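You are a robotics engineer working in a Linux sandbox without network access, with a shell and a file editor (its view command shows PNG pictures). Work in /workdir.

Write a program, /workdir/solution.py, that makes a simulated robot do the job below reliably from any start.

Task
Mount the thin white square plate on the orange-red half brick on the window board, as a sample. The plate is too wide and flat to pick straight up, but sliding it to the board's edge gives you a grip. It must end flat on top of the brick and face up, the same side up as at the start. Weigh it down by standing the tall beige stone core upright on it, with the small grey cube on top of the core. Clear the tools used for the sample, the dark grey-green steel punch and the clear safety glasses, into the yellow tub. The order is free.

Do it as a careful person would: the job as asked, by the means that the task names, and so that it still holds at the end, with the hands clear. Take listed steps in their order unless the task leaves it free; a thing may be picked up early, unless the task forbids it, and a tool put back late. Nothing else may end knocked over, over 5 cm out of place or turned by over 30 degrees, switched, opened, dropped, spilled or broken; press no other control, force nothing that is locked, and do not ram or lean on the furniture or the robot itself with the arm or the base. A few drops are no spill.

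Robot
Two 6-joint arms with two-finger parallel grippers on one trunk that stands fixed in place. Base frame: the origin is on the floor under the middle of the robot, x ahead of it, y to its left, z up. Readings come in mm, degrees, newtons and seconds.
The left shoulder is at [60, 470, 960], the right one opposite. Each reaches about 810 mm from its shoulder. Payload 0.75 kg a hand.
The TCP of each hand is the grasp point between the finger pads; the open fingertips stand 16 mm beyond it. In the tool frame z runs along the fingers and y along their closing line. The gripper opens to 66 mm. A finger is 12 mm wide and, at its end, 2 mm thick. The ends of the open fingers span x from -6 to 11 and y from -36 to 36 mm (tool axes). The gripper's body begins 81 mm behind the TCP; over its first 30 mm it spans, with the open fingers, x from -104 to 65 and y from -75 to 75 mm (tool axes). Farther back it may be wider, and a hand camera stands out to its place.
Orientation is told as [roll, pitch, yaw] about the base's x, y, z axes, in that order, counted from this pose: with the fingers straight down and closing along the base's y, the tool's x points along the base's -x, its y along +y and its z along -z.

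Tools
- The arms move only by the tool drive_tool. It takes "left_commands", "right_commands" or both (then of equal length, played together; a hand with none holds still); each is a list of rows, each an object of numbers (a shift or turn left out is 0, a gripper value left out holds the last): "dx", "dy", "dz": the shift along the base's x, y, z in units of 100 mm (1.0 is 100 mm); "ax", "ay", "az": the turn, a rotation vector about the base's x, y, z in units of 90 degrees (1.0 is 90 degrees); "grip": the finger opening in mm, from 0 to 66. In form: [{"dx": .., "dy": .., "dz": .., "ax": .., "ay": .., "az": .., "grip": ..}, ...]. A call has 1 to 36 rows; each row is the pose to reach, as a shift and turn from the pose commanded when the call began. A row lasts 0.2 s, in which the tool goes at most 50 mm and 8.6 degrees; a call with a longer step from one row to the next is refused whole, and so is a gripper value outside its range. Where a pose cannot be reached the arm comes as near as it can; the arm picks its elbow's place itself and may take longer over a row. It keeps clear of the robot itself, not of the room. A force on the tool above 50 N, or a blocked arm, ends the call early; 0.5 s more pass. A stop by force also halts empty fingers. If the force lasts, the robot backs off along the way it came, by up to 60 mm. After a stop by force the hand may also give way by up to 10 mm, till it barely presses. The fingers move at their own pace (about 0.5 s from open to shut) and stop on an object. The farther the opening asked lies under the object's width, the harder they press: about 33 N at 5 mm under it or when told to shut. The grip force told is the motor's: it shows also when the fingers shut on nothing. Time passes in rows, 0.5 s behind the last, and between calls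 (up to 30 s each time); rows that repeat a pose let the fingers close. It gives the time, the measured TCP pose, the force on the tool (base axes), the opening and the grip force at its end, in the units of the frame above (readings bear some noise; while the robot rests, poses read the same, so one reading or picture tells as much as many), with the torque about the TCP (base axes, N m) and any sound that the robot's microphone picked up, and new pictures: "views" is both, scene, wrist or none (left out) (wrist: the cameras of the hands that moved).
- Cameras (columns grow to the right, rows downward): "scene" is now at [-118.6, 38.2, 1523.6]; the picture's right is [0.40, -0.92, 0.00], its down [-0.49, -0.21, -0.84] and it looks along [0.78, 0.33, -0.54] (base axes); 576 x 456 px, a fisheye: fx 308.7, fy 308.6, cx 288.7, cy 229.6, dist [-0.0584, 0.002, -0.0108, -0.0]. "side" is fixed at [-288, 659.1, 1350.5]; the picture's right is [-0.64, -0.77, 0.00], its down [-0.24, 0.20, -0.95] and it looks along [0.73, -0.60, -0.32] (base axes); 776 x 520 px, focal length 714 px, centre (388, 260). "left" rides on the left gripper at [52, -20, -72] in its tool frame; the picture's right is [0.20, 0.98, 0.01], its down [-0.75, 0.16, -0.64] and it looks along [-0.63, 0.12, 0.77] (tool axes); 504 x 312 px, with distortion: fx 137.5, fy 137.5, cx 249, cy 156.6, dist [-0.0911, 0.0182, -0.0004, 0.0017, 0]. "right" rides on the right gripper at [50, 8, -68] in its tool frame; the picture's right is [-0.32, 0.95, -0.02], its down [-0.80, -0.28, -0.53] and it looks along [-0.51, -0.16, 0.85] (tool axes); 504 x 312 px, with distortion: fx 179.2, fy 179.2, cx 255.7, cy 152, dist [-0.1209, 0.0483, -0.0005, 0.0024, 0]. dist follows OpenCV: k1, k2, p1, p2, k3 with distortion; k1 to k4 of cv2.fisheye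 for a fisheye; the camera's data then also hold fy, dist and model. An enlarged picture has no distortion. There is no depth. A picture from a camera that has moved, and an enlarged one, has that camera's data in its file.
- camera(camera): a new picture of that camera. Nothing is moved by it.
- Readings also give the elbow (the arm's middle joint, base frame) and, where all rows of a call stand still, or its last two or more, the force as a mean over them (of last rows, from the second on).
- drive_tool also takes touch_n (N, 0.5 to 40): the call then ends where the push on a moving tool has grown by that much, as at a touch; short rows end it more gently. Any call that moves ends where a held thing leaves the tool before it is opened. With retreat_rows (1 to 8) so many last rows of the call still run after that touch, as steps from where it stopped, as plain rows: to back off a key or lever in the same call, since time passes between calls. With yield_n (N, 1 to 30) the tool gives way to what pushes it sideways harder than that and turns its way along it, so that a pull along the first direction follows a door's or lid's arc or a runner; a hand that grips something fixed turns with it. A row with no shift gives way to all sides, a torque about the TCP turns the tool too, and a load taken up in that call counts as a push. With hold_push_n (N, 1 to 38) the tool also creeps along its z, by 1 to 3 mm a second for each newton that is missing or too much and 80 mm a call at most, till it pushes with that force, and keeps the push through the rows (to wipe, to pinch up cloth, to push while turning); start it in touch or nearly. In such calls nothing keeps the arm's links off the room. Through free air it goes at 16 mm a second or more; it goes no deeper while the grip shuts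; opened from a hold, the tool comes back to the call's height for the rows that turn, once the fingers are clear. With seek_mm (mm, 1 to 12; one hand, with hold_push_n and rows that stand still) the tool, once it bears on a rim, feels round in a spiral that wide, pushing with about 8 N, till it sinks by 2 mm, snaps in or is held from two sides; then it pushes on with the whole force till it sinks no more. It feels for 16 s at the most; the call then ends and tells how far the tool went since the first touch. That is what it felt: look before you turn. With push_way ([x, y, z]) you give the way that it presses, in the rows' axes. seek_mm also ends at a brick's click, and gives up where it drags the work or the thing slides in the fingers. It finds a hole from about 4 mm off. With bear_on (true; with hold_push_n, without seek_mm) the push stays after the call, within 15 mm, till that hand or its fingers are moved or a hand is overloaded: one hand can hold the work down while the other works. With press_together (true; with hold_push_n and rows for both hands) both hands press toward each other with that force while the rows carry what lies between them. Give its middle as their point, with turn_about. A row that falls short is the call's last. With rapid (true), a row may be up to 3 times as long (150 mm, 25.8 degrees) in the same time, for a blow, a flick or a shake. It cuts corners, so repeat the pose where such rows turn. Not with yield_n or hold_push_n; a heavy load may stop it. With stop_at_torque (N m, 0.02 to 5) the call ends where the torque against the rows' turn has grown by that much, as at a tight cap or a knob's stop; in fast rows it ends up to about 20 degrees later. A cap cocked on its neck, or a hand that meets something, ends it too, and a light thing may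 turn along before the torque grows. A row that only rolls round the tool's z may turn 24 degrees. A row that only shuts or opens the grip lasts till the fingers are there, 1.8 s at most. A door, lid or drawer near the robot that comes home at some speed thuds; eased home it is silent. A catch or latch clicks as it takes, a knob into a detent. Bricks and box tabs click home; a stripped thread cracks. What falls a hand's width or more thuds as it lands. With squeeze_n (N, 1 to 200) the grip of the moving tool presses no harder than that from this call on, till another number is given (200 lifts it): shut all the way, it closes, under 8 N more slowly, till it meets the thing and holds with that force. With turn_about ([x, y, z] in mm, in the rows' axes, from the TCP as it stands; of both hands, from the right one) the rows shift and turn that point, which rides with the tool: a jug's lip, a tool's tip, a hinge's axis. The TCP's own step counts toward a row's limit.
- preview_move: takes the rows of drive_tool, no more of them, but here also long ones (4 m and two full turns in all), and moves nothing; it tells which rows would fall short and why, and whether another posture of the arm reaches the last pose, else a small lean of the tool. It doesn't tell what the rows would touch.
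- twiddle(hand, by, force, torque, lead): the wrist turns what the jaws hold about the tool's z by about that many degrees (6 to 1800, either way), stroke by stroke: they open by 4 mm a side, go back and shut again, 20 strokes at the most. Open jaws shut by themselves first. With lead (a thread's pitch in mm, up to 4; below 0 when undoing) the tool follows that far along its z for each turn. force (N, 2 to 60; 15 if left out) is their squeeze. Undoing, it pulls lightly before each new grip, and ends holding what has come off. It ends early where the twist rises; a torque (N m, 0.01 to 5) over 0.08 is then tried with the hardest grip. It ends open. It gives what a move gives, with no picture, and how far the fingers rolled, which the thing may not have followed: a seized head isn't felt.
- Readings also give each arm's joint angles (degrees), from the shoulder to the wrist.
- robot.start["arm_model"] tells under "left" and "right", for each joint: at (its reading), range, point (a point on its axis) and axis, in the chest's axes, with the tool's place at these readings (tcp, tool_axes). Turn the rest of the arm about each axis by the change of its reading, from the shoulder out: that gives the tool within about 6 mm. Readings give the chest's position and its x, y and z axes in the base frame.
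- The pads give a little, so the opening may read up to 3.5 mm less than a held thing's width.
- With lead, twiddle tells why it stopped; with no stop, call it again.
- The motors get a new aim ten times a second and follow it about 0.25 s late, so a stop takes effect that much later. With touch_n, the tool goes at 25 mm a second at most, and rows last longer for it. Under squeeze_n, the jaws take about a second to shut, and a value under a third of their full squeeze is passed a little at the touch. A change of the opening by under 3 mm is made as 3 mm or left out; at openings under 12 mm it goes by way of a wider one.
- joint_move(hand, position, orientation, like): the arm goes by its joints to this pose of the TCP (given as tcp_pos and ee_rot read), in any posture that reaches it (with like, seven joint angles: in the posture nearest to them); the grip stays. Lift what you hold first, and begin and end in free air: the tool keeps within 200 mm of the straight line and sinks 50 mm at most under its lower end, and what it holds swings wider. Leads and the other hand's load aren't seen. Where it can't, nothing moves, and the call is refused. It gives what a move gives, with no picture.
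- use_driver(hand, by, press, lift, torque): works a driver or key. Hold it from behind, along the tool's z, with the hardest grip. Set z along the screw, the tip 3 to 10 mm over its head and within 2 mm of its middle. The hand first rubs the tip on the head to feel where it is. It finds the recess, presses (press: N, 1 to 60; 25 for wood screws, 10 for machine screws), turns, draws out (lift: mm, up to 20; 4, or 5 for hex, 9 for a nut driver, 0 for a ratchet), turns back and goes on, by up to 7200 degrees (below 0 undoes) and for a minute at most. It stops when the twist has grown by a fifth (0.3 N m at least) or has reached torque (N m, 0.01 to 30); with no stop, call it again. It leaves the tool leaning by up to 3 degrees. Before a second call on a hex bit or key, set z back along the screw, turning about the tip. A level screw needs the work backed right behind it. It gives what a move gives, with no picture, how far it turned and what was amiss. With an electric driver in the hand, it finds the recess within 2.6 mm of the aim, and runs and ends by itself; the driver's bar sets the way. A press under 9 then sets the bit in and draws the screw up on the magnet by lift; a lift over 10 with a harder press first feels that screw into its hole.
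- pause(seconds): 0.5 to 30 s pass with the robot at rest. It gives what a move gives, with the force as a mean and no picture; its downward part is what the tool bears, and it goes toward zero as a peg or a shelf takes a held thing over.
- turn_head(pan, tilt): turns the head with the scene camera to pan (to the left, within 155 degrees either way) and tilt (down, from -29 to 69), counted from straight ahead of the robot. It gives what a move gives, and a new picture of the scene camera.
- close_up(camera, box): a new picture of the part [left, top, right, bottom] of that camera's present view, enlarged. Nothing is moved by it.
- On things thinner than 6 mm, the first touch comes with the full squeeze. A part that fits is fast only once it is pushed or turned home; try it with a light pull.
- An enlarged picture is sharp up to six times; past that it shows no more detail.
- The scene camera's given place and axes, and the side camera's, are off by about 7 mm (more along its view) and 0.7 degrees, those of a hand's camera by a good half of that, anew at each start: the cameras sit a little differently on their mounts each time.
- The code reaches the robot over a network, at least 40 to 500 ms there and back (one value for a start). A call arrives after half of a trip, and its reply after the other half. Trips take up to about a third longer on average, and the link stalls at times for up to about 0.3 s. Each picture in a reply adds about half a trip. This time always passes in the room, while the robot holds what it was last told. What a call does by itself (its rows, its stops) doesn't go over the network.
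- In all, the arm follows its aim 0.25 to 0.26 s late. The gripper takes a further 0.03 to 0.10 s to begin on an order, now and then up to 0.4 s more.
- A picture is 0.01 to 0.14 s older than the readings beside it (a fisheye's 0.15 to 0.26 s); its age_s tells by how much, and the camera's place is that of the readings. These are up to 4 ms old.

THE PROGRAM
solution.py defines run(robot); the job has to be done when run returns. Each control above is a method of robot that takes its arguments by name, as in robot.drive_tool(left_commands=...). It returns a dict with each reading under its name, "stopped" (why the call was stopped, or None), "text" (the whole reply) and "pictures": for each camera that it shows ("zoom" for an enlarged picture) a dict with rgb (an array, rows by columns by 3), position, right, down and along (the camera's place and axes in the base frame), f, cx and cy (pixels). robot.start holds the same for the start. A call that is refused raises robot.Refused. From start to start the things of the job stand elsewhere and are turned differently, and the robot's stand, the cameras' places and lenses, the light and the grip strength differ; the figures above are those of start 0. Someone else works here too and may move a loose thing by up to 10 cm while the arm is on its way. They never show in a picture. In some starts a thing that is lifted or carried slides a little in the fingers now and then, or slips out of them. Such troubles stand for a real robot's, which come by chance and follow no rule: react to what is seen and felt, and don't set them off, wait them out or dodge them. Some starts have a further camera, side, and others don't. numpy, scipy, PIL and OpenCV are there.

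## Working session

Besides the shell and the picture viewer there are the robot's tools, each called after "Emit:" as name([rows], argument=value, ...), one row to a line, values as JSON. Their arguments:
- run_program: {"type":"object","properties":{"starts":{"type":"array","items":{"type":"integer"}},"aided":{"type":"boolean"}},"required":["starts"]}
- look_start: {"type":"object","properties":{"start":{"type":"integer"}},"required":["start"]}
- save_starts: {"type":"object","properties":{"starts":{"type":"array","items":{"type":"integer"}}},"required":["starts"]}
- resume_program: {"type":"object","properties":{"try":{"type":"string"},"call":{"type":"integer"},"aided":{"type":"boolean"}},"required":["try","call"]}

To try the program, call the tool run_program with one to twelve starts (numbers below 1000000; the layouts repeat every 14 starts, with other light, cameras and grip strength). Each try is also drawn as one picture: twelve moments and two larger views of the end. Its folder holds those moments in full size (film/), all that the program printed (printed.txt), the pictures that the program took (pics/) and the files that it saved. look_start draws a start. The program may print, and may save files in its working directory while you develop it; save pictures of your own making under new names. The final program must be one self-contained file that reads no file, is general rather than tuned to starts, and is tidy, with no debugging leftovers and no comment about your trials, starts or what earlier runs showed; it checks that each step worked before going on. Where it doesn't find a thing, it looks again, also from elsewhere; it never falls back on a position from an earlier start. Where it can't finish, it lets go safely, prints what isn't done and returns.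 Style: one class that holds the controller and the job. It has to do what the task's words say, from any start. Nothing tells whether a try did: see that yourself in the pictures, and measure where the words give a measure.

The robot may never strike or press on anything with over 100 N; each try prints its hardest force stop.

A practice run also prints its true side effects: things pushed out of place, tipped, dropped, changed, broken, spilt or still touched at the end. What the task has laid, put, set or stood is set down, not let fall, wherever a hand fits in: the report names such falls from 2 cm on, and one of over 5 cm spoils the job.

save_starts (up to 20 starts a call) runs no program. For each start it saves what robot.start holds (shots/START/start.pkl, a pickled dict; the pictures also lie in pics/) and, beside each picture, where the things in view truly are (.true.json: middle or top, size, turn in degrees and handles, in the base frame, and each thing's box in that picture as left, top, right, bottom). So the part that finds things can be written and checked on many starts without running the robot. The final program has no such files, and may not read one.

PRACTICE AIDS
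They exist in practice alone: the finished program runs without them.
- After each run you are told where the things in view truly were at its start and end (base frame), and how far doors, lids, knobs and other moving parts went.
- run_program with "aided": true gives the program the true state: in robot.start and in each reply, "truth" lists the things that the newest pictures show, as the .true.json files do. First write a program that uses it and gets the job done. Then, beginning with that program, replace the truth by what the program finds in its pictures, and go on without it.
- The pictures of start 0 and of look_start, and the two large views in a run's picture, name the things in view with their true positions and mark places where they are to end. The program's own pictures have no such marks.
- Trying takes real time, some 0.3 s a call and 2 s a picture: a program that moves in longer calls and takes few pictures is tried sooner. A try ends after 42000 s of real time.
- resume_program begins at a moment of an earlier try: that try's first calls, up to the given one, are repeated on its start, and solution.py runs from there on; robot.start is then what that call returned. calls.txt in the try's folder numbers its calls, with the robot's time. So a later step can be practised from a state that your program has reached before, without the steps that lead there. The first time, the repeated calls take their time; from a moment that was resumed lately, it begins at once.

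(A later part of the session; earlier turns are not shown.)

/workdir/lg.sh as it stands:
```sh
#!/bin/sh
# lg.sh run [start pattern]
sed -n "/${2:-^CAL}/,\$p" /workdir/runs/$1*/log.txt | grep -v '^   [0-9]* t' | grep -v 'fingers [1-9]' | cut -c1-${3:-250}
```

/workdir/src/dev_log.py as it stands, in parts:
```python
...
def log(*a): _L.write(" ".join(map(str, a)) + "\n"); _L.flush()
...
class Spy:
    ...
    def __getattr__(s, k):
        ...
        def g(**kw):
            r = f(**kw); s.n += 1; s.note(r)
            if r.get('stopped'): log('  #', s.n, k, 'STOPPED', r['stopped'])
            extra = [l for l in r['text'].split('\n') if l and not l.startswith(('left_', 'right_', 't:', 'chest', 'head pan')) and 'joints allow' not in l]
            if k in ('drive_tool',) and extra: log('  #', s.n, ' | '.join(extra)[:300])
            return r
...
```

Emit:
run_program(starts=[14,15,17,18,19,20], aided=true)

```text
start 14: the program ran to its end; ended at 788 s after 346 calls; force stops 4, the hardest at 50 N; side effects: none; picture: runs/019_start14/film.png
truly, at the start (base frame, mm): safety glasses middle [344.0, 154.0, 880.0], turned 96.0 degrees; rinsing tub middle [445.0, 423.0, 926.0], turned 28.0 degrees; masonry punch middle [404.0, 220.0, 871.0], turned -83.0 degrees; blank face plate middle [518.0, 65.0, 865.0], turned -113.0 degrees; half brick middle [387.0, -49.0, 892.0], turned 11.0 degrees; stone core middle [559.0, -54.0, 933.0], turned 47.0 degrees; cement mortar cube middle [481.0, 289.0, 881.0], turned 73.0 degrees; yellow card middle [314.0, 513.0, 862.0], its own corners [[286.0, 537.0, 861.0], [293.0, 483.0, 861.0], [342.0, 489.0, 861.0], [336.0, 543.0, 861.0]], 100% lying open
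truly, at the end (base frame, mm): safety glasses middle [439.0, 421.0, 967.0], turned 50.0 degrees; rinsing tub middle [445.0, 421.0, 926.0], turned 26.0 degrees; masonry punch middle [448.0, 426.0, 934.0], turned 48.0 degrees; blank face plate middle [381.0, -57.0, 927.0], turned -134.0 degrees; half brick middle [387.0, -49.0, 892.0], turned 11.0 degrees; stone core middle [396.0, -46.0, 1004.0], turned 59.0 degrees; cement mortar cube middle [391.0, -43.0, 1097.0], turned -43.0 degrees; yellow card middle [314.0, 513.0, 862.0], its own corners [[286.0, 537.0, 861.0], [293.0, 483.0, 861.0], [342.0, 489.0, 861.0], [336.0, 543.0, 861.0]], 100% lying open; laser level power button middle [317.0, 666.0, 903.0], slid to -0.0 (shut 0.0, open 3.0); laser level middle [384.0, 657.0, 981.0], turned -97.0 degrees; offcut of red cord middle [323.0, 763.0, 866.0]
truly, parts that move: laser level head turns from 0 (shut) to 360 (open) degrees: 0 at the start, 0 to 0 on the way, 0 at the end; laser level power button slides from 0 (shut) to 3 (open) mm: -0 at the start, -0 to -0 on the way, -0 at the end; front window right casement turns from 0 (shut) to 75 (open) degrees: 0 at the start, 0 to 0 on the way, 0 at the end; front window left casement turns from 0 (shut) to 75 (open) degrees: 0 at the start, 0 to 0 on the way, 0 at the end
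Setback: the right arm was stopped: stopped in row 3 (right hand): the force on the tool passed its limit at 50 N (the readings are from after the stop); the commanded pose is now the measured one
Setback: the right arm was stopped: stopped in row 8 (right hand): the arm was blocked; the commanded pose is now the measured one
Setback: the right arm was stopped: stopped in row 8 (right hand): the arm was blocked; the commanded pose is now the measured one
Setback: the right arm was stopped: stopped in row 4 (right hand): the force on the tool passed its limit at 50 N (the readings are from after the stop); the commanded pose is now the measured one
Setback: the right arm was stopped: stopped in row 6 (right hand): the force on the tool passed its limit at 50 N (the readings are from after the stop); the commanded pose is now the measured one
Setback: the right arm was stopped: stopped in row 3 (right hand): the force on the tool passed its limit at 50 N (the readings are from after the stop); the commanded pose is now the measured one
The job is done.

start 15: the program ran to its end; ended at 1003 s after 449 calls; force stops 9, the hardest at 50 N; side effects: none; picture: runs/019_start15/film.png
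truly, at the start (base frame, mm): safety glasses middle [396.0, 186.0, 884.0], turned 80.0 degrees; rinsing tub middle [529.0, 323.0, 930.0], turned -107.0 degrees; masonry punch middle [452.0, 172.0, 876.0], turned -92.0 degrees; blank face plate middle [405.0, 6.0, 870.0], turned 151.0 degrees; half brick middle [401.0, -122.0, 896.0], turned -1.0 degrees; stone core middle [521.0, -89.0, 938.0], turned -143.0 degrees; cement mortar cube middle [557.0, 64.0, 885.0], turned -24.0 degrees; scrap of red barrier tape middle [494.0, -219.0, 871.0], its own corners [[413.0, -211.0, 865.0], [425.0, -261.0, 869.0], [574.0, -227.0, 868.0], [563.0, -179.0, 865.0]], 81% lying open
truly, at the end (base frame, mm): safety glasses middle [529.0, 317.0, 972.0], turned 109.0 degrees; rinsing tub middle [532.0, 314.0, 930.0], turned -108.0 degrees; masonry punch middle [533.0, 308.0, 939.0], turned -67.0 degrees; blank face plate middle [403.0, -121.0, 932.0], turned 126.0 degrees; half brick middle [401.0, -122.0, 896.0], turned -1.0 degrees; stone core middle [404.0, -114.0, 1009.0], turned 179.0 degrees; cement mortar cube middle [400.0, -104.0, 1101.0], turned -59.0 degrees; yellow card middle [414.0, 468.0, 866.0], its own corners [[390.0, 496.0, 865.0], [388.0, 441.0, 865.0], [438.0, 440.0, 865.0], [440.0, 495.0, 866.0]], 100% lying open; laser level middle [503.0, 601.0, 986.0], turned -105.0 degrees
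truly, parts that move: laser level head turns from 0 (shut) to 360 (open) degrees: 0 at the start, 0 to 0 on the way, 0 at the end; laser level power button slides from 0 (shut) to 3 (open) mm: -0 at the start, -0 to -0 on the way, -0 at the end; front window right casement turns from 0 (shut) to 75 (open) degrees: 0 at the start, 0 to 0 on the way, 0 at the end; front window left casement turns from 0 (shut) to 75 (open) degrees: 0 at the start, 0 to 0 on the way, 0 at the end
ured one
Setback: the right arm was stopped: stopped in row 7 (right hand): the arm was blocked; the commanded pose is now the measured one
Setback: the right arm was stopped: stopped in row 4 (right hand): the force on the tool passed its limit at 50 N (the readings are from after the stop); the commanded pose is now the measured one
Setback: the right arm was stopped: stopped in row 4 (right hand): the force on the tool passed its limit at 50 N (the readings are from after the stop); the commanded pose is now the measured one
Setback: the right arm was stopped: stopped in row 5 (right hand): the force on the tool passed its limit at 50 N (the readings are from after the stop); the commanded pose is now the measured one
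Setback: the right arm was stopped: stopped in row 4 (right hand): the force on the tool passed its limit at 50 N (the readings are from after the stop); the commanded pose is now the measured one
Setback: the right arm was stopped: stopped in row 9 (right hand): the arm was blocked; the commanded pose is now the measured one
Setback: the right arm was stopped: stopped in row 6 (right hand): the force on the tool passed its limit at 50 N (the readings are from after the stop); the commanded pose is now the measured one
Setback: the right arm was stopped: stopped in row 6 (right hand): the force on the tool passed its limit at 50 N (the readings are from after the stop); the commanded pose is now the measured one
Setback: something is in the right hand's way
Setback: the right arm was stopped: stopped in row 9 (right hand): the arm was blocked; the commanded pose is now the measured one
Setback: the right arm was stopped: stopped in row 6 (right hand): the force on the tool passed its limit at 50 N (the readings are from after the stop); the commanded pose is now the measured one
Setback: the right arm was stopped: stopped in row 6 (right hand): the force on the tool passed its limit at 50 N (the readings are from after the stop); the commanded pose is now the measured one
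Setback: the right arm was stopped: stopped in row 7 (right hand): the arm was blocked; the commanded pose is now the measured one
Setback: the right arm was stopped: stopped in row 6 (right hand): the force on the tool passed its limit at 50 N (the readings are from after the stop); the commanded pose is now the measured one
Setback: the right arm was stopped: stopped in row 6 (right hand): the arm was blocked; the commanded pose is now the measured one
The job is done.

start 17: the program ran to its end; ended at 1066 s after 308 calls; force stops 0; side effects: none; picture: runs/019_start17/film.png
truly, at the start (base frame, mm): safety glasses middle [314.0, 172.0, 893.0], turned 91.0 degrees; rinsing tub middle [406.0, 395.0, 939.0], turned 3.0 degrees; masonry punch middle [371.0, 212.0, 884.0], turned 87.0 degrees; blank face plate middle [327.0, 18.0, 878.0], turned -112.0 degrees; half brick middle [294.0, -121.0, 905.0], turned 82.0 degrees; stone core middle [448.0, -110.0, 946.0], turned 95.0 degrees; cement mortar cube middle [483.0, 123.0, 894.0], turned 103.0 degrees; long batten middle [182.0, -1026.0, 987.0], turned -92.0 degrees
truly, at the end (base frame, mm): safety glasses middle [310.0, 171.0, 893.0], turned 97.0 degrees; rinsing tub middle [406.0, 395.0, 939.0], turned 3.0 degrees; masonry punch middle [340.0, 214.0, 884.0], turned 93.0 degrees; blank face plate middle [290.0, -116.0, 940.0], turned -140.0 degrees; half brick middle [294.0, -121.0, 905.0], turned 82.0 degrees; stone core middle [293.0, -117.0, 1017.0], turned 108.0 degrees; cement mortar cube middle [293.0, -113.0, 1110.0], turned 19.0 degrees; laser level head middle [419.0, 606.0, 1029.0], turned to 0.0 degrees (shut 0.0, open 360.0); yellow card middle [324.0,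 476.0, 875.0], its own corners [[300.0, 504.0, 874.0], [298.0, 449.0, 874.0], [347.0, 447.0, 874.0], [350.0, 502.0, 874.0]], 100% lying open; laser level middle [415.0, 607.0, 994.0], turned -106.0 degrees; scrap of red barrier tape middle [392.0, -212.0, 879.0], its own corners [[312.0, -204.0, 874.0], [323.0, -254.0, 878.0], [472.0, -222.0, 876.0], [462.0, -173.0, 874.0]], 81% lying open; offcut of red cord middle [423.0, 703.0, 879.0]
truly, parts that move: laser level head turns from 0 (shut) to 360 (open) degrees: 0 at the start, 0 to 0 on the way, 0 at the end; laser level power button slides from 0 (shut) to 3 (open) mm: -0 at the start, -0 to -0 on the way, -0 at the end; front window left casement turns from 0 (shut) to 75 (open) degrees: 0 at the start, 0 to 0 on the way, 0 at the end; front window right casement turns from 0 (shut) to 75 (open) degrees: 0 at the start, 0 to 0 on the way, 0 at the end
Setback: the left arm was stopped: stopped in row 5 (left hand): the held thing left the tool; the commanded pose is now the measured one
Setback: no hand gets at the punch
Setback: no hand gets at the glasses
Setback: no hand gets at the glasses
Setback: no hand gets at the punch
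Setback: no hand gets at the punch
Setback: no hand gets at the glasses
Setback: no hand gets at the glasses
Setback: no hand gets at the punch
Setback: no hand gets at the punch
Setback: no hand gets at the glasses
Setback: no hand gets at the glasses
Setback: no hand gets at the punch
Setback: no hand gets at the punch
Setback: no hand gets at the glasses
Setback: no hand gets at the glasses
solution.py:863: RuntimeWarning: Mean of empty slice.
  total += values[:, :len(edge)].mean(1) * (0.3 + 0.7 * values[:, len(edge):].mean(1))
  ret = um.true_divide(
Not in place: punch, glasses.

start 18: the program ran to its end; ended at 898 s after 329 calls; force stops 6, the hardest at 50 N; side effects: none; picture: runs/019_start18/film.png
truly, at the start (base frame, mm): safety glasses middle [393.0, 236.0, 892.0], turned 96.0 degrees; rinsing tub middle [518.0, 343.0, 938.0], turned -98.0 degrees; masonry punch middle [466.0, 181.0, 883.0], turned -71.0 degrees; blank face plate middle [457.0, 22.0, 877.0], turned 90.0 degrees; half brick middle [387.0, -102.0, 904.0], turned -87.0 degrees; stone core middle [505.0, -76.0, 945.0], turned 25.0 degrees; cement mortar cube middle [561.0, 205.0, 893.0], turned -90.0 degrees; long batten middle [272.0, -1017.0, 985.0], turned -92.0 degrees; yellow card middle [402.0, 485.0, 874.0], its own corners [[378.0, 513.0, 873.0], [376.0, 458.0, 873.0], [426.0, 457.0, 873.0], [428.0, 512.0, 873.0]], 100% lying open
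truly, at the end (base frame, mm): safety glasses middle [483.0, 326.0, 945.0], turned 96.0 degrees; rinsing tub middle [517.0, 339.0, 938.0], turned -101.0 degrees; masonry punch middle [524.0, 336.0, 946.0], turned -70.0 degrees; blank face plate middle [485.0, -103.0, 877.0], turned 98.0 degrees; half brick middle [386.0, -102.0, 904.0], turned -87.0 degrees; stone core middle [410.0, 76.0, 945.0], turned 51.0 degrees; cement mortar cube middle [561.0, 205.0, 893.0], turned -90.0 degrees; yellow card middle [402.0, 485.0, 874.0], its own corners [[378.0, 513.0, 873.0], [376.0, 458.0, 873.0], [426.0, 457.0, 873.0], [428.0, 512.0, 873.0]], 100% lying open; laser level power button middle [427.0, 636.0, 915.0], slid to -0.0 (shut 0.0, open 3.0); laser level middle [492.0, 617.0, 993.0], turned -106.0 degrees
truly, parts that move: laser level head turns from 0 (shut) to 360 (open) degrees: 0 at the start, 0 to 0 on the way, 0 at the end; laser level power button slides from 0 (shut) to 3 (open) mm: -0 at the start, -0 to -0 on the way, -0 at the end; front window left casement turns from 0 (shut) to 75 (open) degrees: 0 at the start, 0 to 0 on the way, 0 at the end; front window right casement turns from 0 (shut) to 75 (open) degrees: 0 at the start, 0 to 0 on the way, 0 at the end
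Setback: the right arm was stopped: stopped in row 4 (right hand): the force on the tool passed its limit at 50 N (the readings are from after the stop); the commanded pose is now the measured one
Setback: the right arm was stopped: stopped in row 5 (right hand): the force on the tool passed its limit at 50 N (the readings are from after the stop); the commanded pose is now the measured one
Setback: the right arm was stopped: stopped in row 5 (right hand): the force on the tool passed its limit at 50 N (the readings are from after the stop); the commanded pose is now the measured one
Setback: the right arm was stopped: stopped in row 3 (right hand): the force on the tool passed its limit at 50 N (the readings are from after the stop); the commanded pose is now the measured one
Setback: the right arm was stopped: stopped in row 5 (right hand): the force on the tool passed its limit at 50 N (the readings are from after the stop); the commanded pose is now the measured one
Setback: the right arm was stopped: stopped in row 4 (right hand): the force on the tool passed its limit at 50 N (the readings are from after the stop); the commanded pose is now the measured one
Setback: no hand gets at the plate
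Setback: no hand gets at the plate
Setback: no hand gets at the plate
Setback: no hand gets at the plate
Setback: no hand gets at the plate
Setback: no hand gets at the plate
Not in place: plate, core, cube.

start 19: the program ran to its end; ended at 846 s after 314 calls; force stops 0; side effects: none; picture: runs/019_start19/film.png
truly, at the start (base frame, mm): safety glasses middle [285.0, 139.0, 889.0], turned -90.0 degrees; rinsing tub middle [403.0, 314.0, 936.0], turned -96.0 degrees; masonry punch middle [349.0, 145.0, 881.0], turned -91.0 degrees; blank face plate middle [411.0, -14.0, 875.0], turned -158.0 degrees; half brick middle [327.0, -129.0, 901.0], turned -177.0 degrees; stone core middle [416.0, -133.0, 943.0], turned -8.0 degrees; cement mortar cube middle [430.0, 83.0, 890.0], turned -95.0 degrees; yellow card middle [272.0, 441.0, 871.0], its own corners [[246.0, 468.0, 871.0], [248.0, 413.0, 871.0], [298.0, 415.0, 871.0], [296.0, 470.0, 871.0]], 100% lying open; front window right casement middle [591.0, -7.0, 1452.0], turned to 0.0 degrees (shut 0.0, open 75.0); laser level head middle [356.0, 579.0, 1025.0], turned to 0.0 degrees (shut 0.0, open 360.0)
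truly, at the end (base frame, mm): safety glasses middle [391.0, 313.0, 977.0], turned 27.0 degrees; rinsing tub middle [396.0, 311.0, 936.0], turned -96.0 degrees; masonry punch middle [402.0, 315.0, 944.0], turned 28.0 degrees; blank face plate middle [324.0, -123.0, 937.0], turned -159.0 degrees; half brick middle [327.0, -129.0, 901.0], turned -177.0 degrees; stone core middle [325.0, -125.0, 1014.0], turned 10.0 degrees; cement mortar cube middle [320.0, -119.0, 1107.0], turned -160.0 degrees; laser level power button middle [285.0, 594.0, 912.0], slid to -0.0 (shut 0.0, open 3.0); laser level middle [351.0, 580.0, 991.0], turned -101.0 degrees; yellow card middle [272.0, 441.0, 871.0], its own corners [[246.0, 468.0, 871.0], [248.0, 413.0, 871.0], [298.0, 415.0, 871.0], [296.0, 470.0, 871.0]], 100% lying open; offcut of red cord middle [324.0, 697.0, 875.0]; scrap of red barrier tape middle [399.0, -238.0, 876.0], its own corners [[318.0, -236.0, 871.0], [333.0, -285.0, 875.0], [479.0, -241.0, 873.0], [465.0, -193.0, 871.0]], 81% lying open
truly, parts that move: front window right casement turns from 0 (shut) to 75 (open) degrees: 0 at the start, 0 to 0 on the way, 0 at the end; laser level head turns from 0 (shut) to 360 (open) degrees: 0 at the start, 0 to 0 on the way, 0 at the end; laser level power button slides from 0 (shut) to 3 (open) mm: -0 at the start, -0 to -0 on the way, -0 at the end; front window left casement turns from 0 (shut) to 75 (open) degrees: 0 at the start, 0 to 0 on the way, 0 at the end
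The job is done.

start 20: the program ran to its end; ended at 1464 s after 518 calls; force stops 1, the hardest at 50 N; side effects: none; picture: runs/019_start20/film.png
truly, at the start (base frame, mm): safety glasses middle [286.0, 203.0, 884.0], turned -87.0 degrees; rinsing tub middle [402.0, 402.0, 930.0], turned 82.0 degrees; masonry punch middle [370.0, 221.0, 875.0], turned -82.0 degrees; blank face plate middle [365.0, 51.0, 870.0], turned 76.0 degrees; half brick middle [350.0, -81.0, 896.0], turned -55.0 degrees; stone core middle [477.0, -25.0, 938.0], turned -134.0 degrees; cement mortar cube middle [473.0, 127.0, 885.0], turned -126.0 degrees; long batten middle [302.0, -1007.0, 978.0], turned -85.0 degrees; yellow card middle [260.0, 501.0, 866.0], its own corners [[232.0, 526.0, 865.0], [237.0, 471.0, 865.0], [287.0, 475.0, 865.0], [282.0, 530.0, 865.0]], 100% lying open; front window right casement middle [595.0, 64.0, 1447.0], turned to 0.0 degrees (shut 0.0, open 75.0)
truly, at the end (base frame, mm): safety glasses middle [404.0, 406.0, 928.0], turned 39.0 degrees; rinsing tub middle [402.0, 402.0, 930.0], turned 82.0 degrees; masonry punch middle [430.0, 241.0, 875.0], turned -80.0 degrees; blank face plate middle [349.0, -78.0, 932.0], turned -38.0 degrees; half brick middle [350.0, -81.0, 896.0], turned -55.0 degrees; stone core middle [352.0, -80.0, 1009.0], turned -148.0 degrees; cement mortar cube middle [351.0, -80.0, 1101.0], turned -159.0 degrees; yellow card middle [260.0, 501.0, 866.0], its own corners [[232.0, 526.0, 865.0], [237.0, 471.0, 865.0], [287.0, 475.0, 865.0], [282.0, 530.0, 865.0]], 100% lying open; laser level middle [334.0, 642.0, 986.0], turned -99.0 degrees; laser level power button middle [267.0, 653.0, 907.0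], slid to -0.0 (shut 0.0, open 3.0); offcut of red cord middle [297.0, 759.0, 870.0]
truly, parts that move: front window right casement turns from 0 (shut) to 75 (open) degrees: 0 at the start, 0 to 0 on the way, 0 at the end; laser level head turns from 0 (shut) to 360 (open) degrees: 0 at the start, 0 to 0 on the way, 0 at the end; laser level power button slides from 0 (shut) to 3 (open) mm: -0 at the start, -0 to -0 on the way, -0 at the end; front window left casement turns from 0 (shut) to 75 (open) degrees: 0 at the start, 0 to 0 on the way, 0 at the end
Setback: someone has moved the punch
Setback: no hand gets at the punch
Setback: no hand gets at the punch
Setback: no hand gets at the punch
Setback: the fingers missed the glasses
Setback: the fingers missed the glasses
Setback: no hand gets at the punch
Setback: no hand gets at the punch
Setback: the fingers missed the glasses
Setback: the fingers missed the glasses
Setback: no hand gets at the punch
Setback: no hand gets at the punch
Setback: the fingers missed the glasses
Setback: the fingers missed the glasses
Setback: the fingers missed the glasses
solution.py:863: RuntimeWarning: Mean of empty slice.
  total += values[:, :len(edge)].mean(1) * (0.3 + 0.7 * values[:, len(edge):].mean(1))
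  ret = um.true_divide(
Setback: the right arm was stopped: stopped in row 3 (right hand): the force on the tool passed its limit at 50 N (the readings are from after the stop); the commanded pose is now the measured one
Setback: the right arm was stopped: stopped in row 8 (right hand): the arm was blocked; the commanded pose is now the measured one
Setback: the right arm was stopped: stopped in row 10 (right hand): the arm was blocked; the commanded pose is now the measured one
Not in place: punch, glasses.
```

```bash
cd /workdir && ./lg.sh 019_start14 '' 200 | head -120
```

```text
CAL 54 [ 365.8 -286.   860.6] ['left', 'right'] {'left': array([-0. ,  0.6, -0.4,  0.4, -0.5, -2.8]), 'right': array([-0.6,  0.2, -0.2,  1.6,  0.2,  0.6])}
SURVEY 57 cpu45 tub[163 694  65]e[ 2 -1  0]0.62 bri[ 51 231  31]e[ 3 -1  0]0.64 pla[191 329   4]e[-1 -2  0]0.70 cor[218 207  72]e[ 0 -1  0]0.59 pun[ 99 498  10]e[2 0 0]0.49 gla[ 31 438  19]e[ 2 -1  0]
ADVANCE punch cpu45
PICK punch left b98 l30
 look pun[ 99 498  10]e[2 0 0] s:0.47 l:0.31
    -> pun[ 99 498  10]e[2 0 0]
 last punch s:0.35 l:0.32
   70 fingers 0 -> 23.4 force 33.4
PUT punch tub
 refit pun[183 712 232]e[ 2 -2  1] moved [-0.6 -0.  -1.1] [-0.   1.1 -0. ] s:0.37 l:0.30 tilt 65
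 look tub[163 694  65]e[ 2 -1  0] s:0.58 l:0.40
    -> tub[163 694  65]e[ 2 -1  0]
 FEEL b50 l34 [183.5 713.2 105.2]
  felt at [1.6 0.6 1.4]
 last tub s:0.47 l:0.37
SURVEY 100 cpu73 tub[165 695  65]e[ 3 -1  0]0.59 bri[ 51 232  31]e[ 3 -1  0]0.64 pla[191 329   4]e[ 0 -2  0]0.70 cor[218 207  72]e[ 0 -1  0]0.59 gla[ 31 438  19]e[ 2 -1  0]0.57 cub[184 556  20]e[ 2 -2
ADVANCE glasses cpu73
PICK glasses left b-83 l30
 look gla[ 31 438  19]e[ 2 -1  0] s:0.57 l:0.35
    -> gla[ 31 438  19]e[ 2 -1  0]
 last glasses s:0.51 l:0.43
   113 fingers 0 -> 36.3 force 12.5
PUT glasses tub
 refit gla[153 684 221]e[ 1 -3 -3] moved [-4.4  0.   0.8] [0.  2.7 0. ] s:0.38 l:0.37 tilt 72
 look tub[165 695  65]e[ 3 -1  0] s:0.57 l:0.39
    -> tub[165 695  65]e[ 3 -1  0]
 FEEL b47 l39 [168.1 697.9 132.7]
  ~ truth 129 punch moved [ 0. -2.  1.] tilt 48
  felt at [ 1.6  3.9 27.4]
 last tub s:0.49 l:0.42
SURVEY 140 cpu106 tub[164 692  65]e[ 3 -1  0]0.62 bri[ 51 232  31]e[ 3 -1  0]0.64 pla[191 329   4]e[-1 -2  0]0.70 cor[218 207  72]e[ 0 -1  0]0.59 cub[184 556  20]e[ 2 -2  0]0.44
ADVANCE plate cpu106
DRAG [ -20.6    4.8 -177.3   35.9]
 look pla[191 329   4]e[-1 -2  0] s:0.51 l:0.58
    -> pla[191 329   4]e[-1 -2  0]
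 FEEL b-30 l36 [194.4 335.8  26.1]
  felt at [ 1.9 -0.7  1.5]
 last plate s:0.41 l:0.53
  ~ truth 157 plate moved [-179.   36.    0.] tilt 0
SURVEY 163 cpu141 tub[164 692  65]e[ 3 -1  0]0.62 bri[ 51 232  31]e[ 3 -1  0]0.64 pla[ 21 386   4]e[2 0 0]0.63 cor[218 207  72]e[ 0 -1  0]0.59 cub[184 556  20]e[ 3 -2  0]0.44
ADVANCE plate cpu141
PICK plate right b27 l64
 look pla[ 21 386   4]e[2 0 0] s:0.60 r:0.54
    -> pla[ 21 386   4]e[2 0 0]
 last plate s:0.50 r:0.45
  ~ truth 177 plate moved [ 9.  6. 10.] tilt 10
   177 fingers 0 -> 12.6 force 33.3
PUT plate brick
 refit pla[ 43 231 102]e[ 3 -2 -1] moved [0.5 0.  3.2] [ 0.   1.5 -0. ] s:0.66 r:0.30 tilt 2
 look bri[ 51 232  31]e[ 3 -1  0] s:0.40 r:0.37
    -> bri[ 51 232  31]e[ 3 -1  0]
 FEEL b6 l87 [ -7.6 238.1  71.6]
  felt at [-0.2  1.7 -1.8]
 last brick s:0.36 r:0.35
SURVEY 202 cpu183 tub[164 692  65]e[ 3 -1  0]0.62 bri[ 52 232  31]e[ 3 -1  0]0.41 pla[ 40 234  66]e[ 2 -1  0]0.68 cor[218 207  72]e[ 0 -1  0]0.59 cub[184 556  20]e[ 3 -2  0]0.45
ADVANCE core cpu183
DRAG [11.3 -0.9]
 look pla[ 40 234  66]e[ 2 -1  0] s:0.61 r:0.52
    -> pla[ 40 234  66]e[ 2 -1  0]
 FEEL b45 l12 [ 45.4 232.5  88.1]
  felt at [1.  1.6 0.6]
 last plate s:0.51 r:0.43
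  ~ truth 219 plate moved [7. 0. 0.] tilt 0
SURVEY 226 cpu205 tub[164 691  65]e[ 3 -1  0]0.61 bri[ 52 232  31]e[3 0 0]0.39 pla[ 50 235  66]e[ 2 -2  0]0.71 cor[218 207  72]e[ 0 -1  0]0.59 cub[184 556  20]e[ 3 -2  0]0.44
ADVANCE core cpu205
PICK core right b10 l50
 look cor[218 207  72]e[ 0 -1  0] s:0.38 r:0.48
    -> cor[218 207  72]e[ 0 -1  0]
 last core s:0.39 r:0.50
   241 fingers 0 -> 54.6 force 33.0
PUT core plate
  # 243 drive_tool STOPPED stopped in row 3 (right hand): the force on the tool passed its limit at 50 N (the readings are from after the stop); the commanded pose is now the measured one
  # 243 stops so far: 1, the hardest at 50 N | stopped in row 3 (right hand): the force on the tool passed its limit at 50 N (the readings are from after the stop); the commanded pose is now the measu
!! SETBACK in put the right arm was stopped: stopped in row 3 (right hand): the force on the tool passed its limit at 50 N (the readings are from after the stop); the commanded pose is now the measure
  # 244 stops so far: 1, the hardest at 50 N
   244 fingers 0 -> 54.6 force 32.8
PUT core plate
  # 245 drive_tool STOPPED stopped in row 8 (right hand): the arm was blocked; the commanded pose is now the measured one
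  # 245 stops so far: 2, the hardest at 50 N | stopped in row 8 (right hand): the arm was blocked; the commanded pose is now the measured one
!! SETBACK in put the right arm was stopped: stopped in row 8 (right hand): the arm was blocked; the commanded pose is now the measured one
  # 246 stops so far: 2, the hardest at 50 N
   246 fingers 0 -> 54.6 force 32.7
PUT core plate
  # 247 drive_tool STOPPED stopped in row 8 (right hand): the arm was blocked; the commanded pose is now the measured one
  # 247 stops so far: 3, the hardest at 50 N | stopped in row 8 (right hand): the arm was blocked; the commanded pose is now the measured one
!! SETBACK in put the right arm was stopped: stopped in row 8 (right hand): the arm was blocked; the commanded pose is now the measured one
  # 248 stops so far: 3, the hardest at 50 N
   248 fingers 0 -> 54.6 force 32.8
PUT core board
  # 249 stops so far: 3, the hardest at 50 N
  # 250 drive_tool STOPPED stopped in row 4 (right hand): the force on the tool passed its limit at 50 N (the readings are from after the stop); the commanded pose is now the measured one
  # 250 stops so far: 4, the hardest at 50 N | stopped in row 4 (right hand): the force on the tool passed its limit at 50 N (the readings are from after the stop); the commanded pose is now the measu
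!! SETBACK in put the right arm was stopped: stopped in row 4 (right hand): the force on the tool passed its limit at 50 N (the readings are from after the stop); the commanded pose is now the measure
  # 251 stops so far: 4, the hardest at 50 N
   251 fingers 0 -> 54.6 force 32.9
PUT core board
  # 252 drive_tool STOPPED stopped in row 6 (right hand): the force on the tool passed its limit at 50 N (the readings are from after the stop); the commanded pose is now the measured one
  # 252 stops so far: 5, the hardest at 50 N | stopped in row 6 (right hand): the force on the tool passed its limit at 50 N (the readings are from after the stop); the commanded pose is now the measu
!! SETBACK in put the right arm was stopped: stopped in row 6 (right hand): the force on the tool passed its limit at 50 N (the readings are from after the stop); the commanded pose is now the measure
  # 253 stops so far: 5, the hardest at 50 N
   253 fingers 0 -> 54.6 force 32.6
 FEEL b27 l47 [152.1 335.  147. ]
  # 254 stops so far: 5, the hardest at 50 N
  # 255 stops so far: 5, the hardest at 50 N
  # 256 stops so far: 5, the hardest at 50 N
  # 257 drive_tool STOPPED stopped in row 3 (right hand): the force on the tool passed its limit at 50 N (the readings are from after the stop); the commanded pose is now the measured one
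  # 257 stops so far: 6, the hardest at 50 N | stopped in row 3 (right hand): the force on the tool passed its limit at 50 N (the readings are from after the stop); the commanded pose is now the measu
!! SETBACK in feel the right arm was stopped: stopped in row 3 (right hand): the force on the tool passed its limit at 50 N (the readings are from after the stop); the commanded pose is now the measur
  # 258 stops so far: 6, the hardest at 50 N
  # 259 stops so far: 6, the hardest at 50 N
  # 260 stops so far: 6, the hardest at 50 N
  # 261 stops so far: 6, the hardest at 50 N
SURVEY 265 cpu232 tub[164 692  65]e[ 3 -1  0]0.62 bri[ 53 232  31]e[ 3 -1  0]0.42 pla[ 50 235  66]e[ 2 -2  0]0.71 cor[140 325  72]e[ 3 -1  0]0.56 cub[185 555  20]e[ 4 -2  0]0.44
ADVANCE core cpu232
PICK core left b-10 l70
  # 266 stops so far: 6, the hardest at 50 N
  # 267 stops so far: 6, the hardest at 50 N
  # 268 stops so far: 6, the hardest at 50 N
 look cor[140 325  72]e[ 3 -1  0] s:0.37 l:0.64
    -> cor[140 325  72]e[ 3 -1  0]
```

```bash
cd /workdir && sed -i "s/and 'joints allow' not in l\]/and 'joints allow' not in l and 'stops so far' not in l]/; s/            if r.get('stopped'): log.*//" src/dev_log.py && cat > lg.sh <<'EOF'
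#!/bin/sh
# lg.sh run [start pattern]
sed -n "/${2:-^CAL}/,\$p" /workdir/runs/$1*/log.txt | grep -v '^   [0-9]* t' | grep -v 'fingers [1-9]' | grep -v 'stops so far' | grep -v '^    ->' | grep -v 'drive_tool STOPPED' | cut -c1-${3:-160}
EOF
sed -n '/PICK core right/,/SURVEY 265/p' runs/019_start14/log.txt | grep -v 'stops so far' | grep -v SETBACK | cut -c1-170; sed -n '238,258p' runs/019_start14/calls.txt | cut -c1-250
```

```text
PICK core right b10 l50
   227 fingers 66 -> 66.0 force 0.0
   228 t575 r to [-132.6  -73.8  398.3] err [-0.2 -0.5 -0.9] rot 0.5 q [ 54 -24  78 -31 118  78] F [ -2  -8 -16] w 66.0
   229 t578 r to [ 63.3 216.8 282.6] err [ 0.   1.7 -1.1] rot 0.1 q [ 63  14  69 -41  68  59] F [ -8 -18  -9] w 66.0
   230 t581 r to [172.6 204.  152.6] err [-1.2  0.4 -3.8] rot 0.2 q [ 52  28  74 -44  47  64] F [1 4 6] w 66.0
 look cor[218 207  72]e[ 0 -1  0] s:0.38 r:0.48
    -> cor[218 207  72]e[ 0 -1  0]
   235 t587 r* to [185.9 204.6 144.9] err [ 0.3  0.2 -0.6] rot 0.2 q [ 51  30  70 -43  46  62] F [-14 -16  -3] w 66.0
   236 t588 r* to [196.6 205.2 135.9] err [ 0.   0.4 -0.8] rot 0.2 q [ 50  32  69 -43  46  61] F [-15 -17  -2] w 66.0
   237 t590 r* to [213.4 206.2 121.7] err [-0.4  0.2 -1.1] rot 0.2 q [ 49  36  65 -42  45  60] F [-16 -17  -1] w 66.0
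   238 t591 r* to [222.6 206.7 114. ] err [-0.2 -0.9 -0.1] rot 0.2 q [ 48  38  64 -42  44  59] F [-16 -16  -1] w 66.0
 last core s:0.39 r:0.50
   241 fingers 0 -> 54.6 force 33.0
   242 t596 r* to [222.6 206.7 154. ] err [  1.8   1.5 -13.8] rot 1.1 q [ 48  38  58 -38  49  54] F [  7   8 -20] w 54.6
PUT core plate
  # 243 drive_tool STOPPED stopped in row 3 (right hand): the force on the tool passed its limit at 50 N (the readings are from after the stop); the commanded pose is now
   244 fingers 0 -> 54.6 force 32.8
PUT core plate
  # 245 drive_tool STOPPED stopped in row 8 (right hand): the arm was blocked; the commanded pose is now the measured one
   246 fingers 0 -> 54.6 force 32.7
PUT core plate
  # 247 drive_tool STOPPED stopped in row 8 (right hand): the arm was blocked; the commanded pose is now the measured one
   248 fingers 0 -> 54.6 force 32.8
PUT core board
   249 t608 r to [172.4 309.2 161.2] err [ 4.9 -1.2  3.9] rot 1.2 q [ 56  44  42 -32  55  43] F [-19 -32 -15] w 54.6
  # 250 drive_tool STOPPED stopped in row 4 (right hand): the force on the tool passed its limit at 50 N (the readings are from after the stop); the commanded pose is now
   251 fingers 0 -> 54.6 force 32.9
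PUT core board
  # 252 drive_tool STOPPED stopped in row 6 (right hand): the force on the tool passed its limit at 50 N (the readings are from after the stop); the commanded pose is now
   253 fingers 0 -> 54.6 force 32.6
 FEEL b27 l47 [152.1 335.  147. ]
   254 t615 r* to [152.1 335.  158. ] err [ 3.3  1.4 11. ] rot 1.3 q [ 58  44  40 -28  55  38] F [-20 -33 -16] w 54.6
   255 t616 r* to [152.1 335.  158. ] err [ 3.6 -0.2 -6.6] rot 0.6 q [ 58  44  43 -29  53  40] F [10 17  1] w 54.6
   256 t617 r* to [152.1 335.  158. ] err [ 1.9  0.  -7.1] rot 0.4 q [ 59  44  43 -29  54  40] F [ -9 -16 -14] w 54.6
  # 257 drive_tool STOPPED stopped in row 3 (right hand): the force on the tool passed its limit at 50 N (the readings are from after the stop); the commanded pose is now
   258 fingers 66 -> 65.7 force 0.1
   259 t622 r* to [108.4 318.9 178.6] err [-5.3  2.4 28.5] rot 2.7 q [ 62  32  54 -31  55  43] F [14 26  5] w 65.7
   260 t627 r to [-134.4  -18.   361.1] err [ 0.7  1.  23.9] rot 2.4 q [ 62 -22  79 -26 113  76] F [ 5 10 14] w 65.7
   261 t630 r to [-225.7 -158.9  289.4] err [ 3.6  2.1 21. ] rot 1.7 q [  4 -43 103  -1 119  73] F [ 7  4 10] w 65.7
SURVEY 265 cpu232 tub[164 692  65]e[ 3 -1  0]0.62 bri[ 53 232  31]e[ 3 -1  0]0.42 pla[ 50 235  66]e[ 2 -2  0]0.71 cor[140 325  72]e[ 3 -1  0]0.56 cub[185 555  20]e[ 4 -2 
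238 591.0 s drive_tool
239 591.1 s close_up
240 591.2 s camera
241 594.1 s drive_tool
242 596.2 s drive_tool
243 597.5 s drive_tool
244 598.4 s drive_tool
245 600.9 s drive_tool
246 601.8 s drive_tool
247 604.6 s drive_tool
248 605.6 s drive_tool
249 608.2 s drive_tool
250 609.4 s drive_tool
251 610.4 s drive_tool
252 612.2 s drive_tool
253 613.1 s drive_tool
254 614.7 s drive_tool
255 615.7 s drive_tool
256 616.6 s drive_tool
257 617.8 s drive_tool
258 618.8 s drive_tool
```

```bash
cd /workdir && ./lg.sh 019_start15 '' 130 | grep -v '^ last' | sed 's/the right arm was stopped: stopped in//' | cut -c1-110 | head -120
```

```text
CAL 52 [ 354.  -332.   865.5] ['left', 'right'] {'left': array([ 0.1,  0.1, -0.6,  2.8, -2.9,  4. ]), 'right':
SURVEY 55 cpu47 tub[160 650  65]e[  7 -10   1]0.62 bri[ 45 207  31]e[ 5 -5  1]0.51 pla[ 42 333   4]e[ 2 -6  0]
ADVANCE punch cpu47
PICK punch left b88 l20
 look pun[ 88 501  10]e[ 6 -7  0] s:0.41 l:0.38
  ~ truth 69 punch moved [3. 0. 0.] tilt 0
   69 fingers 0 -> 23.2 force 32.6
PUT punch tub
 refit pun[170 629 223]e[ 7 -8 -2] moved [-1.6  0.   3.2] [-0.   0.2  0. ] s:0.44 l:0.38 tilt 61
 look tub[160 650  65]e[  7 -10   1] s:0.60 l:0.40
 FEEL b-70 l45 [169.3 628.7 108.4]
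  felt at [ 0.9 -0.8 -0.8]
  ~ truth 90 tub moved [ 3. -9.  0.] tilt 0
SURVEY 97 cpu75 tub[166 643  65]e[ 9 -8  1]0.61 bri[ 45 207  31]e[ 4 -5  1]0.51 pla[ 42 333   4]e[ 2 -6  0]0.6
ADVANCE glasses cpu75
PICK glasses left b79 l25
 look gla[ 32 512  19]e[ 7 -8  0] s:0.59 l:0.35
   110 fingers 0 -> 36.3 force 12.0
PUT glasses tub
 refit gla[161 645 224]e[ 8 -9 -1] moved [-2.5  0.   3.8] [-0.   0.2  0. ] s:0.49 l:0.36 tilt 67
 look tub[166 643  65]e[ 9 -8  1] s:0.60 l:0.41
 FEEL b-74 l41 [168.3 635.8 136.9]
  felt at [-0.  -3.3 20.8]
SURVEY 139 cpu108 tub[164 642  65]e[  6 -10   1]0.60 bri[ 45 207  31]e[ 5 -5  1]0.52 pla[ 42 333   4]e[ 2 -6  
ADVANCE plate cpu108
DRAG [-15.4   3.3 -23.4   2.6]
 look pla[ 42 333   4]e[ 2 -6  0] s:0.57 l:0.48
 FEEL b-56 l24 [ 48.  338.6  26.5]
  felt at [ 0.3 -1.   0.4]
  ~ truth 155 plate moved [-21.   4.   0.] tilt 0
SURVEY 161 cpu145 tub[164 642  65]e[  6 -10   1]0.61 bri[ 45 207  31]e[ 4 -5  1]0.52 pla[ 24 334   4]e[ 4 -7  
ADVANCE plate cpu145
PICK plate right b18 l73
 look pla[ 24 334   4]e[ 4 -7  0] s:0.62 r:0.54
  ~ truth 176 plate moved [5. 2. 9.] tilt 9
   176 fingers 0 -> 9.6 force 32.9
PUT plate brick
 refit pla[ 38 209 101]e[ 6 -6 -3] moved [ 1.6 -0.   4.4] [-0.   0.8 -0. ] s:0.70 r:0.29 tilt 0
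 look bri[ 45 207  31]e[ 4 -5  1] s:0.39 r:0.48
 FEEL b-6 l87 [-13.9 207.6  71.4]
  felt at [ 0.4 -1.3 -4.2]
SURVEY 202 cpu184 tub[164 642  65]e[  6 -10   1]0.60 bri[ 46 206  31]e[ 6 -5  1]0.39 pla[ 38 206  66]e[ 4 -5  
ADVANCE core cpu184
DRAG [ 8.6 -0.1]
 look pla[ 38 206  66]e[ 4 -5  0] s:0.59 r:0.56
 FEEL b-13 l0 [ 44.9 205.4  87. ]
  felt at [ 0.6  0.5 -0.5]
  ~ truth 220 plate moved [6. 1. 0.] tilt 0
SURVEY 227 cpu209 tub[164 642  65]e[  6 -10   1]0.61 bri[ 46 206  31]e[ 5 -5  1]0.39 pla[ 45 209  66]e[ 3 -5  
ADVANCE core cpu209
PICK core right b30 l30
 look cor[159 242  72]e[ 0 -6  0] s:0.51 r:0.48
   242 fingers 0 -> 55.2 force 33.1
PUT core plate
!! SETBACK in put  row 6 (right hand): the arm was blocked; the commanded pose is now the mea
   245 fingers 0 -> 55.2 force 32.8
PUT core plate
!! SETBACK in put  row 7 (right hand): the arm was blocked; the commanded pose is now the mea
   247 fingers 0 -> 55.2 force 33.1
PUT core plate
!! SETBACK in put  row 4 (right hand): the force on the tool passed its limit at 50 N (the re
   249 fingers 0 -> 55.2 force 33.1
PUT core board
 refit cor[ 73 392 110]e[ 7 -6 -1] moved [-1.1  0.   1.9] [0. 1. 0.] s:0.47 r:0.53 tilt 1
 FEEL b50 l31 [ 69.6 389.5 116. ]
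!! SETBACK in feel  row 4 (right hand): the force on the tool passed its limit at 50 N (the r
   257 fingers 0 -> 55.2 force 33.2
PUT core board
!! SETBACK in put  row 5 (right hand): the force on the tool passed its limit at 50 N (the re
   259 fingers 0 -> 55.2 force 32.7
 FEEL b51 l31 [ 68.  396.9 145.5]
!! SETBACK in feel  row 4 (right hand): the force on the tool passed its limit at 50 N (the r
SURVEY 271 cpu241 tub[164 642  65]e[  6 -10   1]0.60 bri[ 46 207  31]e[ 6 -5  1]0.40 pla[ 44 207  66]e[ 2 -6  
ADVANCE core cpu241
PICK core right b30 l80
 look cor[ 54 392  72]e[ 3 -7  0] s:0.57 r:0.55
   288 fingers 0 -> 53.9 force 33.3
!! SETBACK in pick  row 9 (right hand): the arm was blocked; the commanded pose is now the me
   290 fingers 0 -> 53.9 force 33.2
PUT core plate
!! SETBACK in put  row 6 (right hand): the force on the tool passed its limit at 50 N (the re
   292 fingers 0 -> 53.9 force 32.2
PUT core plate
!! SETBACK in put  row 6 (right hand): the force on the tool passed its limit at 50 N (the re
   294 fingers 0 -> 53.9 force 33.4
PUT core board
 refit cor[ 70 427 105]e[ 7 -5  3] moved [-2.4 -0.   2.4] [ 0.  -1.5  0. ] s:0.36 r:0.50 tilt 3
 FEEL b30 l78 [ 67.2 418.1 106. ]
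  felt at [0.7 1.1 2.1]
SURVEY 315 cpu277 tub[164 642  65]e[  7 -10   1]0.61 bri[ 46 207  31]e[ 6 -5  1]0.40 pla[ 44 207  66]e[ 3 -6  
ADVANCE core cpu277
PICK core right b30 l80
 look cor[ 66 417  72]e[ 3 -7  0] s:0.57 r:0.60
!! SETBACK in pick something is in the right hand's way
SURVEY 335 cpu302 tub[164 642  65]e[  7 -10   1]0.61 bri[ 46 207  31]e[ 6 -5  1]0.41 pla[ 44 209  66]e[ 3 -5  
ADVANCE core cpu302
PICK core right b30 l80
 look cor[ 65 419  72]e[ 3 -7  0] s:0.54 r:0.55
   353 fingers 0 -> 54.2 force 32.6
!! SETBACK in pick  row 9 (right hand): the arm was blocked; the commanded pose is now the me
   355 fingers 0 -> 54.2 force 32.9
PUT core plate
!! SETBACK in put  row 6 (right hand): the force on the tool passed its limit at 50 N (the re
   357 fingers 0 -> 54.2 force 32.8
PUT core plate
!! SETBACK in put  row 6 (right hand): the force on the tool passed its limit at 50 N (the re
   359 fingers 0 -> 54.2 force 32.8
PUT core board
!! SETBACK in put  row 7 (right hand): the arm was blocked; the commanded pose is now the mea
   361 fingers 0 -> 54.2 force 33.3
PUT core board
!! SETBACK in put  row 6 (right hand): the force on the tool passed its limit at 50 N (the re
   363 fingers 0 -> 54.2 force 33.4
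 FEEL b29 l78 [ 73.7 419.6 113.7]
!! SETBACK in feel  row 6 (right hand): the arm was blocked; the commanded pose is now the me
SURVEY 373 cpu330 tub[164 642  65]e[  6 -10   1]0.60 bri[ 46 207  31]e[ 6 -5  1]0.41 pla[ 44 207  66]e[ 2 -6  
ADVANCE core cpu330
PICK core left b10 l80
 look cor[ 78 415  72]e[ 3 -8  0] s:0.39 l:0.62
   389 fingers 0 -> 52.1 force 32.9
```

```bash
cd /workdir && ./lg.sh 019_start17 '' 200 | head -14; ./lg.sh 019_start20 '' 220 | head -30
```

```text
CAL 51 [ 245.5 -312.   872.9] ['left', 'right'] {'left': array([-0.6, -0.3,  0.3,  0.7,  1.6,  0.2]), 'right': array([ 0.1, -1.1, -0.7,  0.7,  1.6,  2.2])}
SURVEY 54 cpu50 tub[134 720  65]e[-2  8 -1]0.56 bri[ 39 194  31]e[-3  2 -1]0.66 pla[ 66 334   4]e[-4  2 -1]0.78 cor[193 210  72]e[-3  1 -1]0.61 pun[102 530  10]e[-5  3 -1]0.47 gla[ 48 489  19]e[-4  3 
ADVANCE punch cpu50
PICK punch left b-92 l15
 look pun[102 530  10]e[-5  3 -1] s:0.48 l:0.41
 last punch s:0.39 l:0.27
   68 fingers 0 -> 23.5 force 24.9
PUT punch tub
  ~ truth 70 glasses moved [-4. -1.  0.] tilt 0
  # 70 stopped in row 5 (left hand): the held thing left the tool; the commanded pose is now the measured one
!! SETBACK in put the left arm was stopped: stopped in row 5 (left hand): the held thing left the tool; the commanded pose is now the measured one
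   71 fingers 0 -> 0.0 force 19.7
SURVEY 95 cpu92 tub[134 720  65]e[-2  8 -1]0.56 bri[ 39 194  31]e[-3  2 -1]0.66 pla[ 65 334   4]e[-5  2 -1]0.79 cor[193 210  72]e[-3  1 -1]0.61 pun[ 73 531  10]e[-3  2 -1]0.42 gla[ 43 487  19]e[-5  2 
ADVANCE punch cpu92
CAL 54 [ 283.4 -300.   865.7] ['left', 'right'] {'left': array([-0.1,  0. ,  0. ,  1.3, -1.3, -0.1]), 'right': array([-0.6,  0.2, -0.3,  1.2,  0.1,  4.3])}
SURVEY 57 cpu53 tub[178 688  65]e[ 3 -2  1]0.71 bri[ 85 212  31]e[1 0 1]0.59 pla[110 342   4]e[ 1 -1  0]0.71 cor[215 257  72]e[ 0 -1  0]0.55 pun[130 511  10]e[ 2 -1  1]0.46 gla[ 44 500  19]e[ 1 -1  1]0.64 cub[224 409  20
ADVANCE punch cpu53
PICK punch left b97 l30
 look pun[130 511  10]e[ 2 -1  1] s:0.46 l:0.32
  ~ truth 66 punch moved [52. 17.  0.] tilt 0
  ~ truth 67 punch moved [8. 3. 0.] tilt 0
 last punch s:0.20 l:0.20
  HAS MOVED pun[192 524  10]e[ 3 -3  1]
!! SETBACK in pick someone has moved the punch
SURVEY 78 cpu75 tub[178 688  65]e[ 3 -2  1]0.70 bri[ 86 212  31]e[ 2 -1  1]0.59 pla[110 342   4]e[ 1 -1  0]0.70 cor[215 257  72]e[ 0 -1  0]0.56 pun[192 528  10]e[3 0 1]0.47 gla[ 44 500  19]e[ 1 -1  1]0.63 cub[225 409  20
ADVANCE punch cpu75
!! SETBACK in advance no hand gets at the punch
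SURVEY 81 cpu87 tub[178 688  65]e[ 3 -2  1]0.71 bri[ 86 212  31]e[ 2 -1  1]0.59 pla[110 342   4]e[ 1 -1  0]0.70 cor[215 257  72]e[ 0 -1  0]0.55 pun[193 527  10]e[3 0 1]0.47 gla[ 45 500  19]e[ 2 -1  1]0.63 cub[225 409  20
ADVANCE glasses cpu87
PICK glasses left b94 l30
 look gla[ 45 500  19]e[ 2 -1  1] s:0.64 l:0.46
 last glasses s:0.57 l:0.40
   96 fingers 0 -> 36.2 force 12.8
PUT glasses tub
 refit gla[194 700 213]e[ 7 -2 -2] moved [1.4 0.  3.2] [ 0.   2.7 -0. ] s:0.40 l:0.31 tilt 65
 look tub[178 688  65]e[ 3 -2  1] s:0.67 l:0.40
 FEEL b40 l32 [204.8 707.1 119.6]
  felt at [ 1.5  0.3 -2.9]
 last tub s:0.51 l:0.43
SURVEY 127 cpu123 tub[178 688  65]e[ 3 -2  1]0.67 bri[ 86 212  31]e[2 0 1]0.59 pla[110 342   4]e[ 1 -1  0]0.70 cor[215 257  72]e[ 0 -1  0]0.56 pun[193 527  10]e[3 0 1]0.50 gla[-12 388  19]e[-164 -321  -43]0.39 cub[224 40
ADVANCE punch cpu123
!! SETBACK in advance no hand gets at the punch
SURVEY 130 cpu138 tub[178 688  65]e[ 4 -1  1]0.68 bri[ 86 212  31]e[2 0 1]0.59 pla[110 342   4]e[ 1 -1  0]0.70 cor[215 257  72]e[ 0 -1  0]0.55 pun[193 527  10]e[3 0 1]0.50 gla[-12 389  19]e[-164 -319  -43]0.39 cub[224 40
ADVANCE punch cpu138
```

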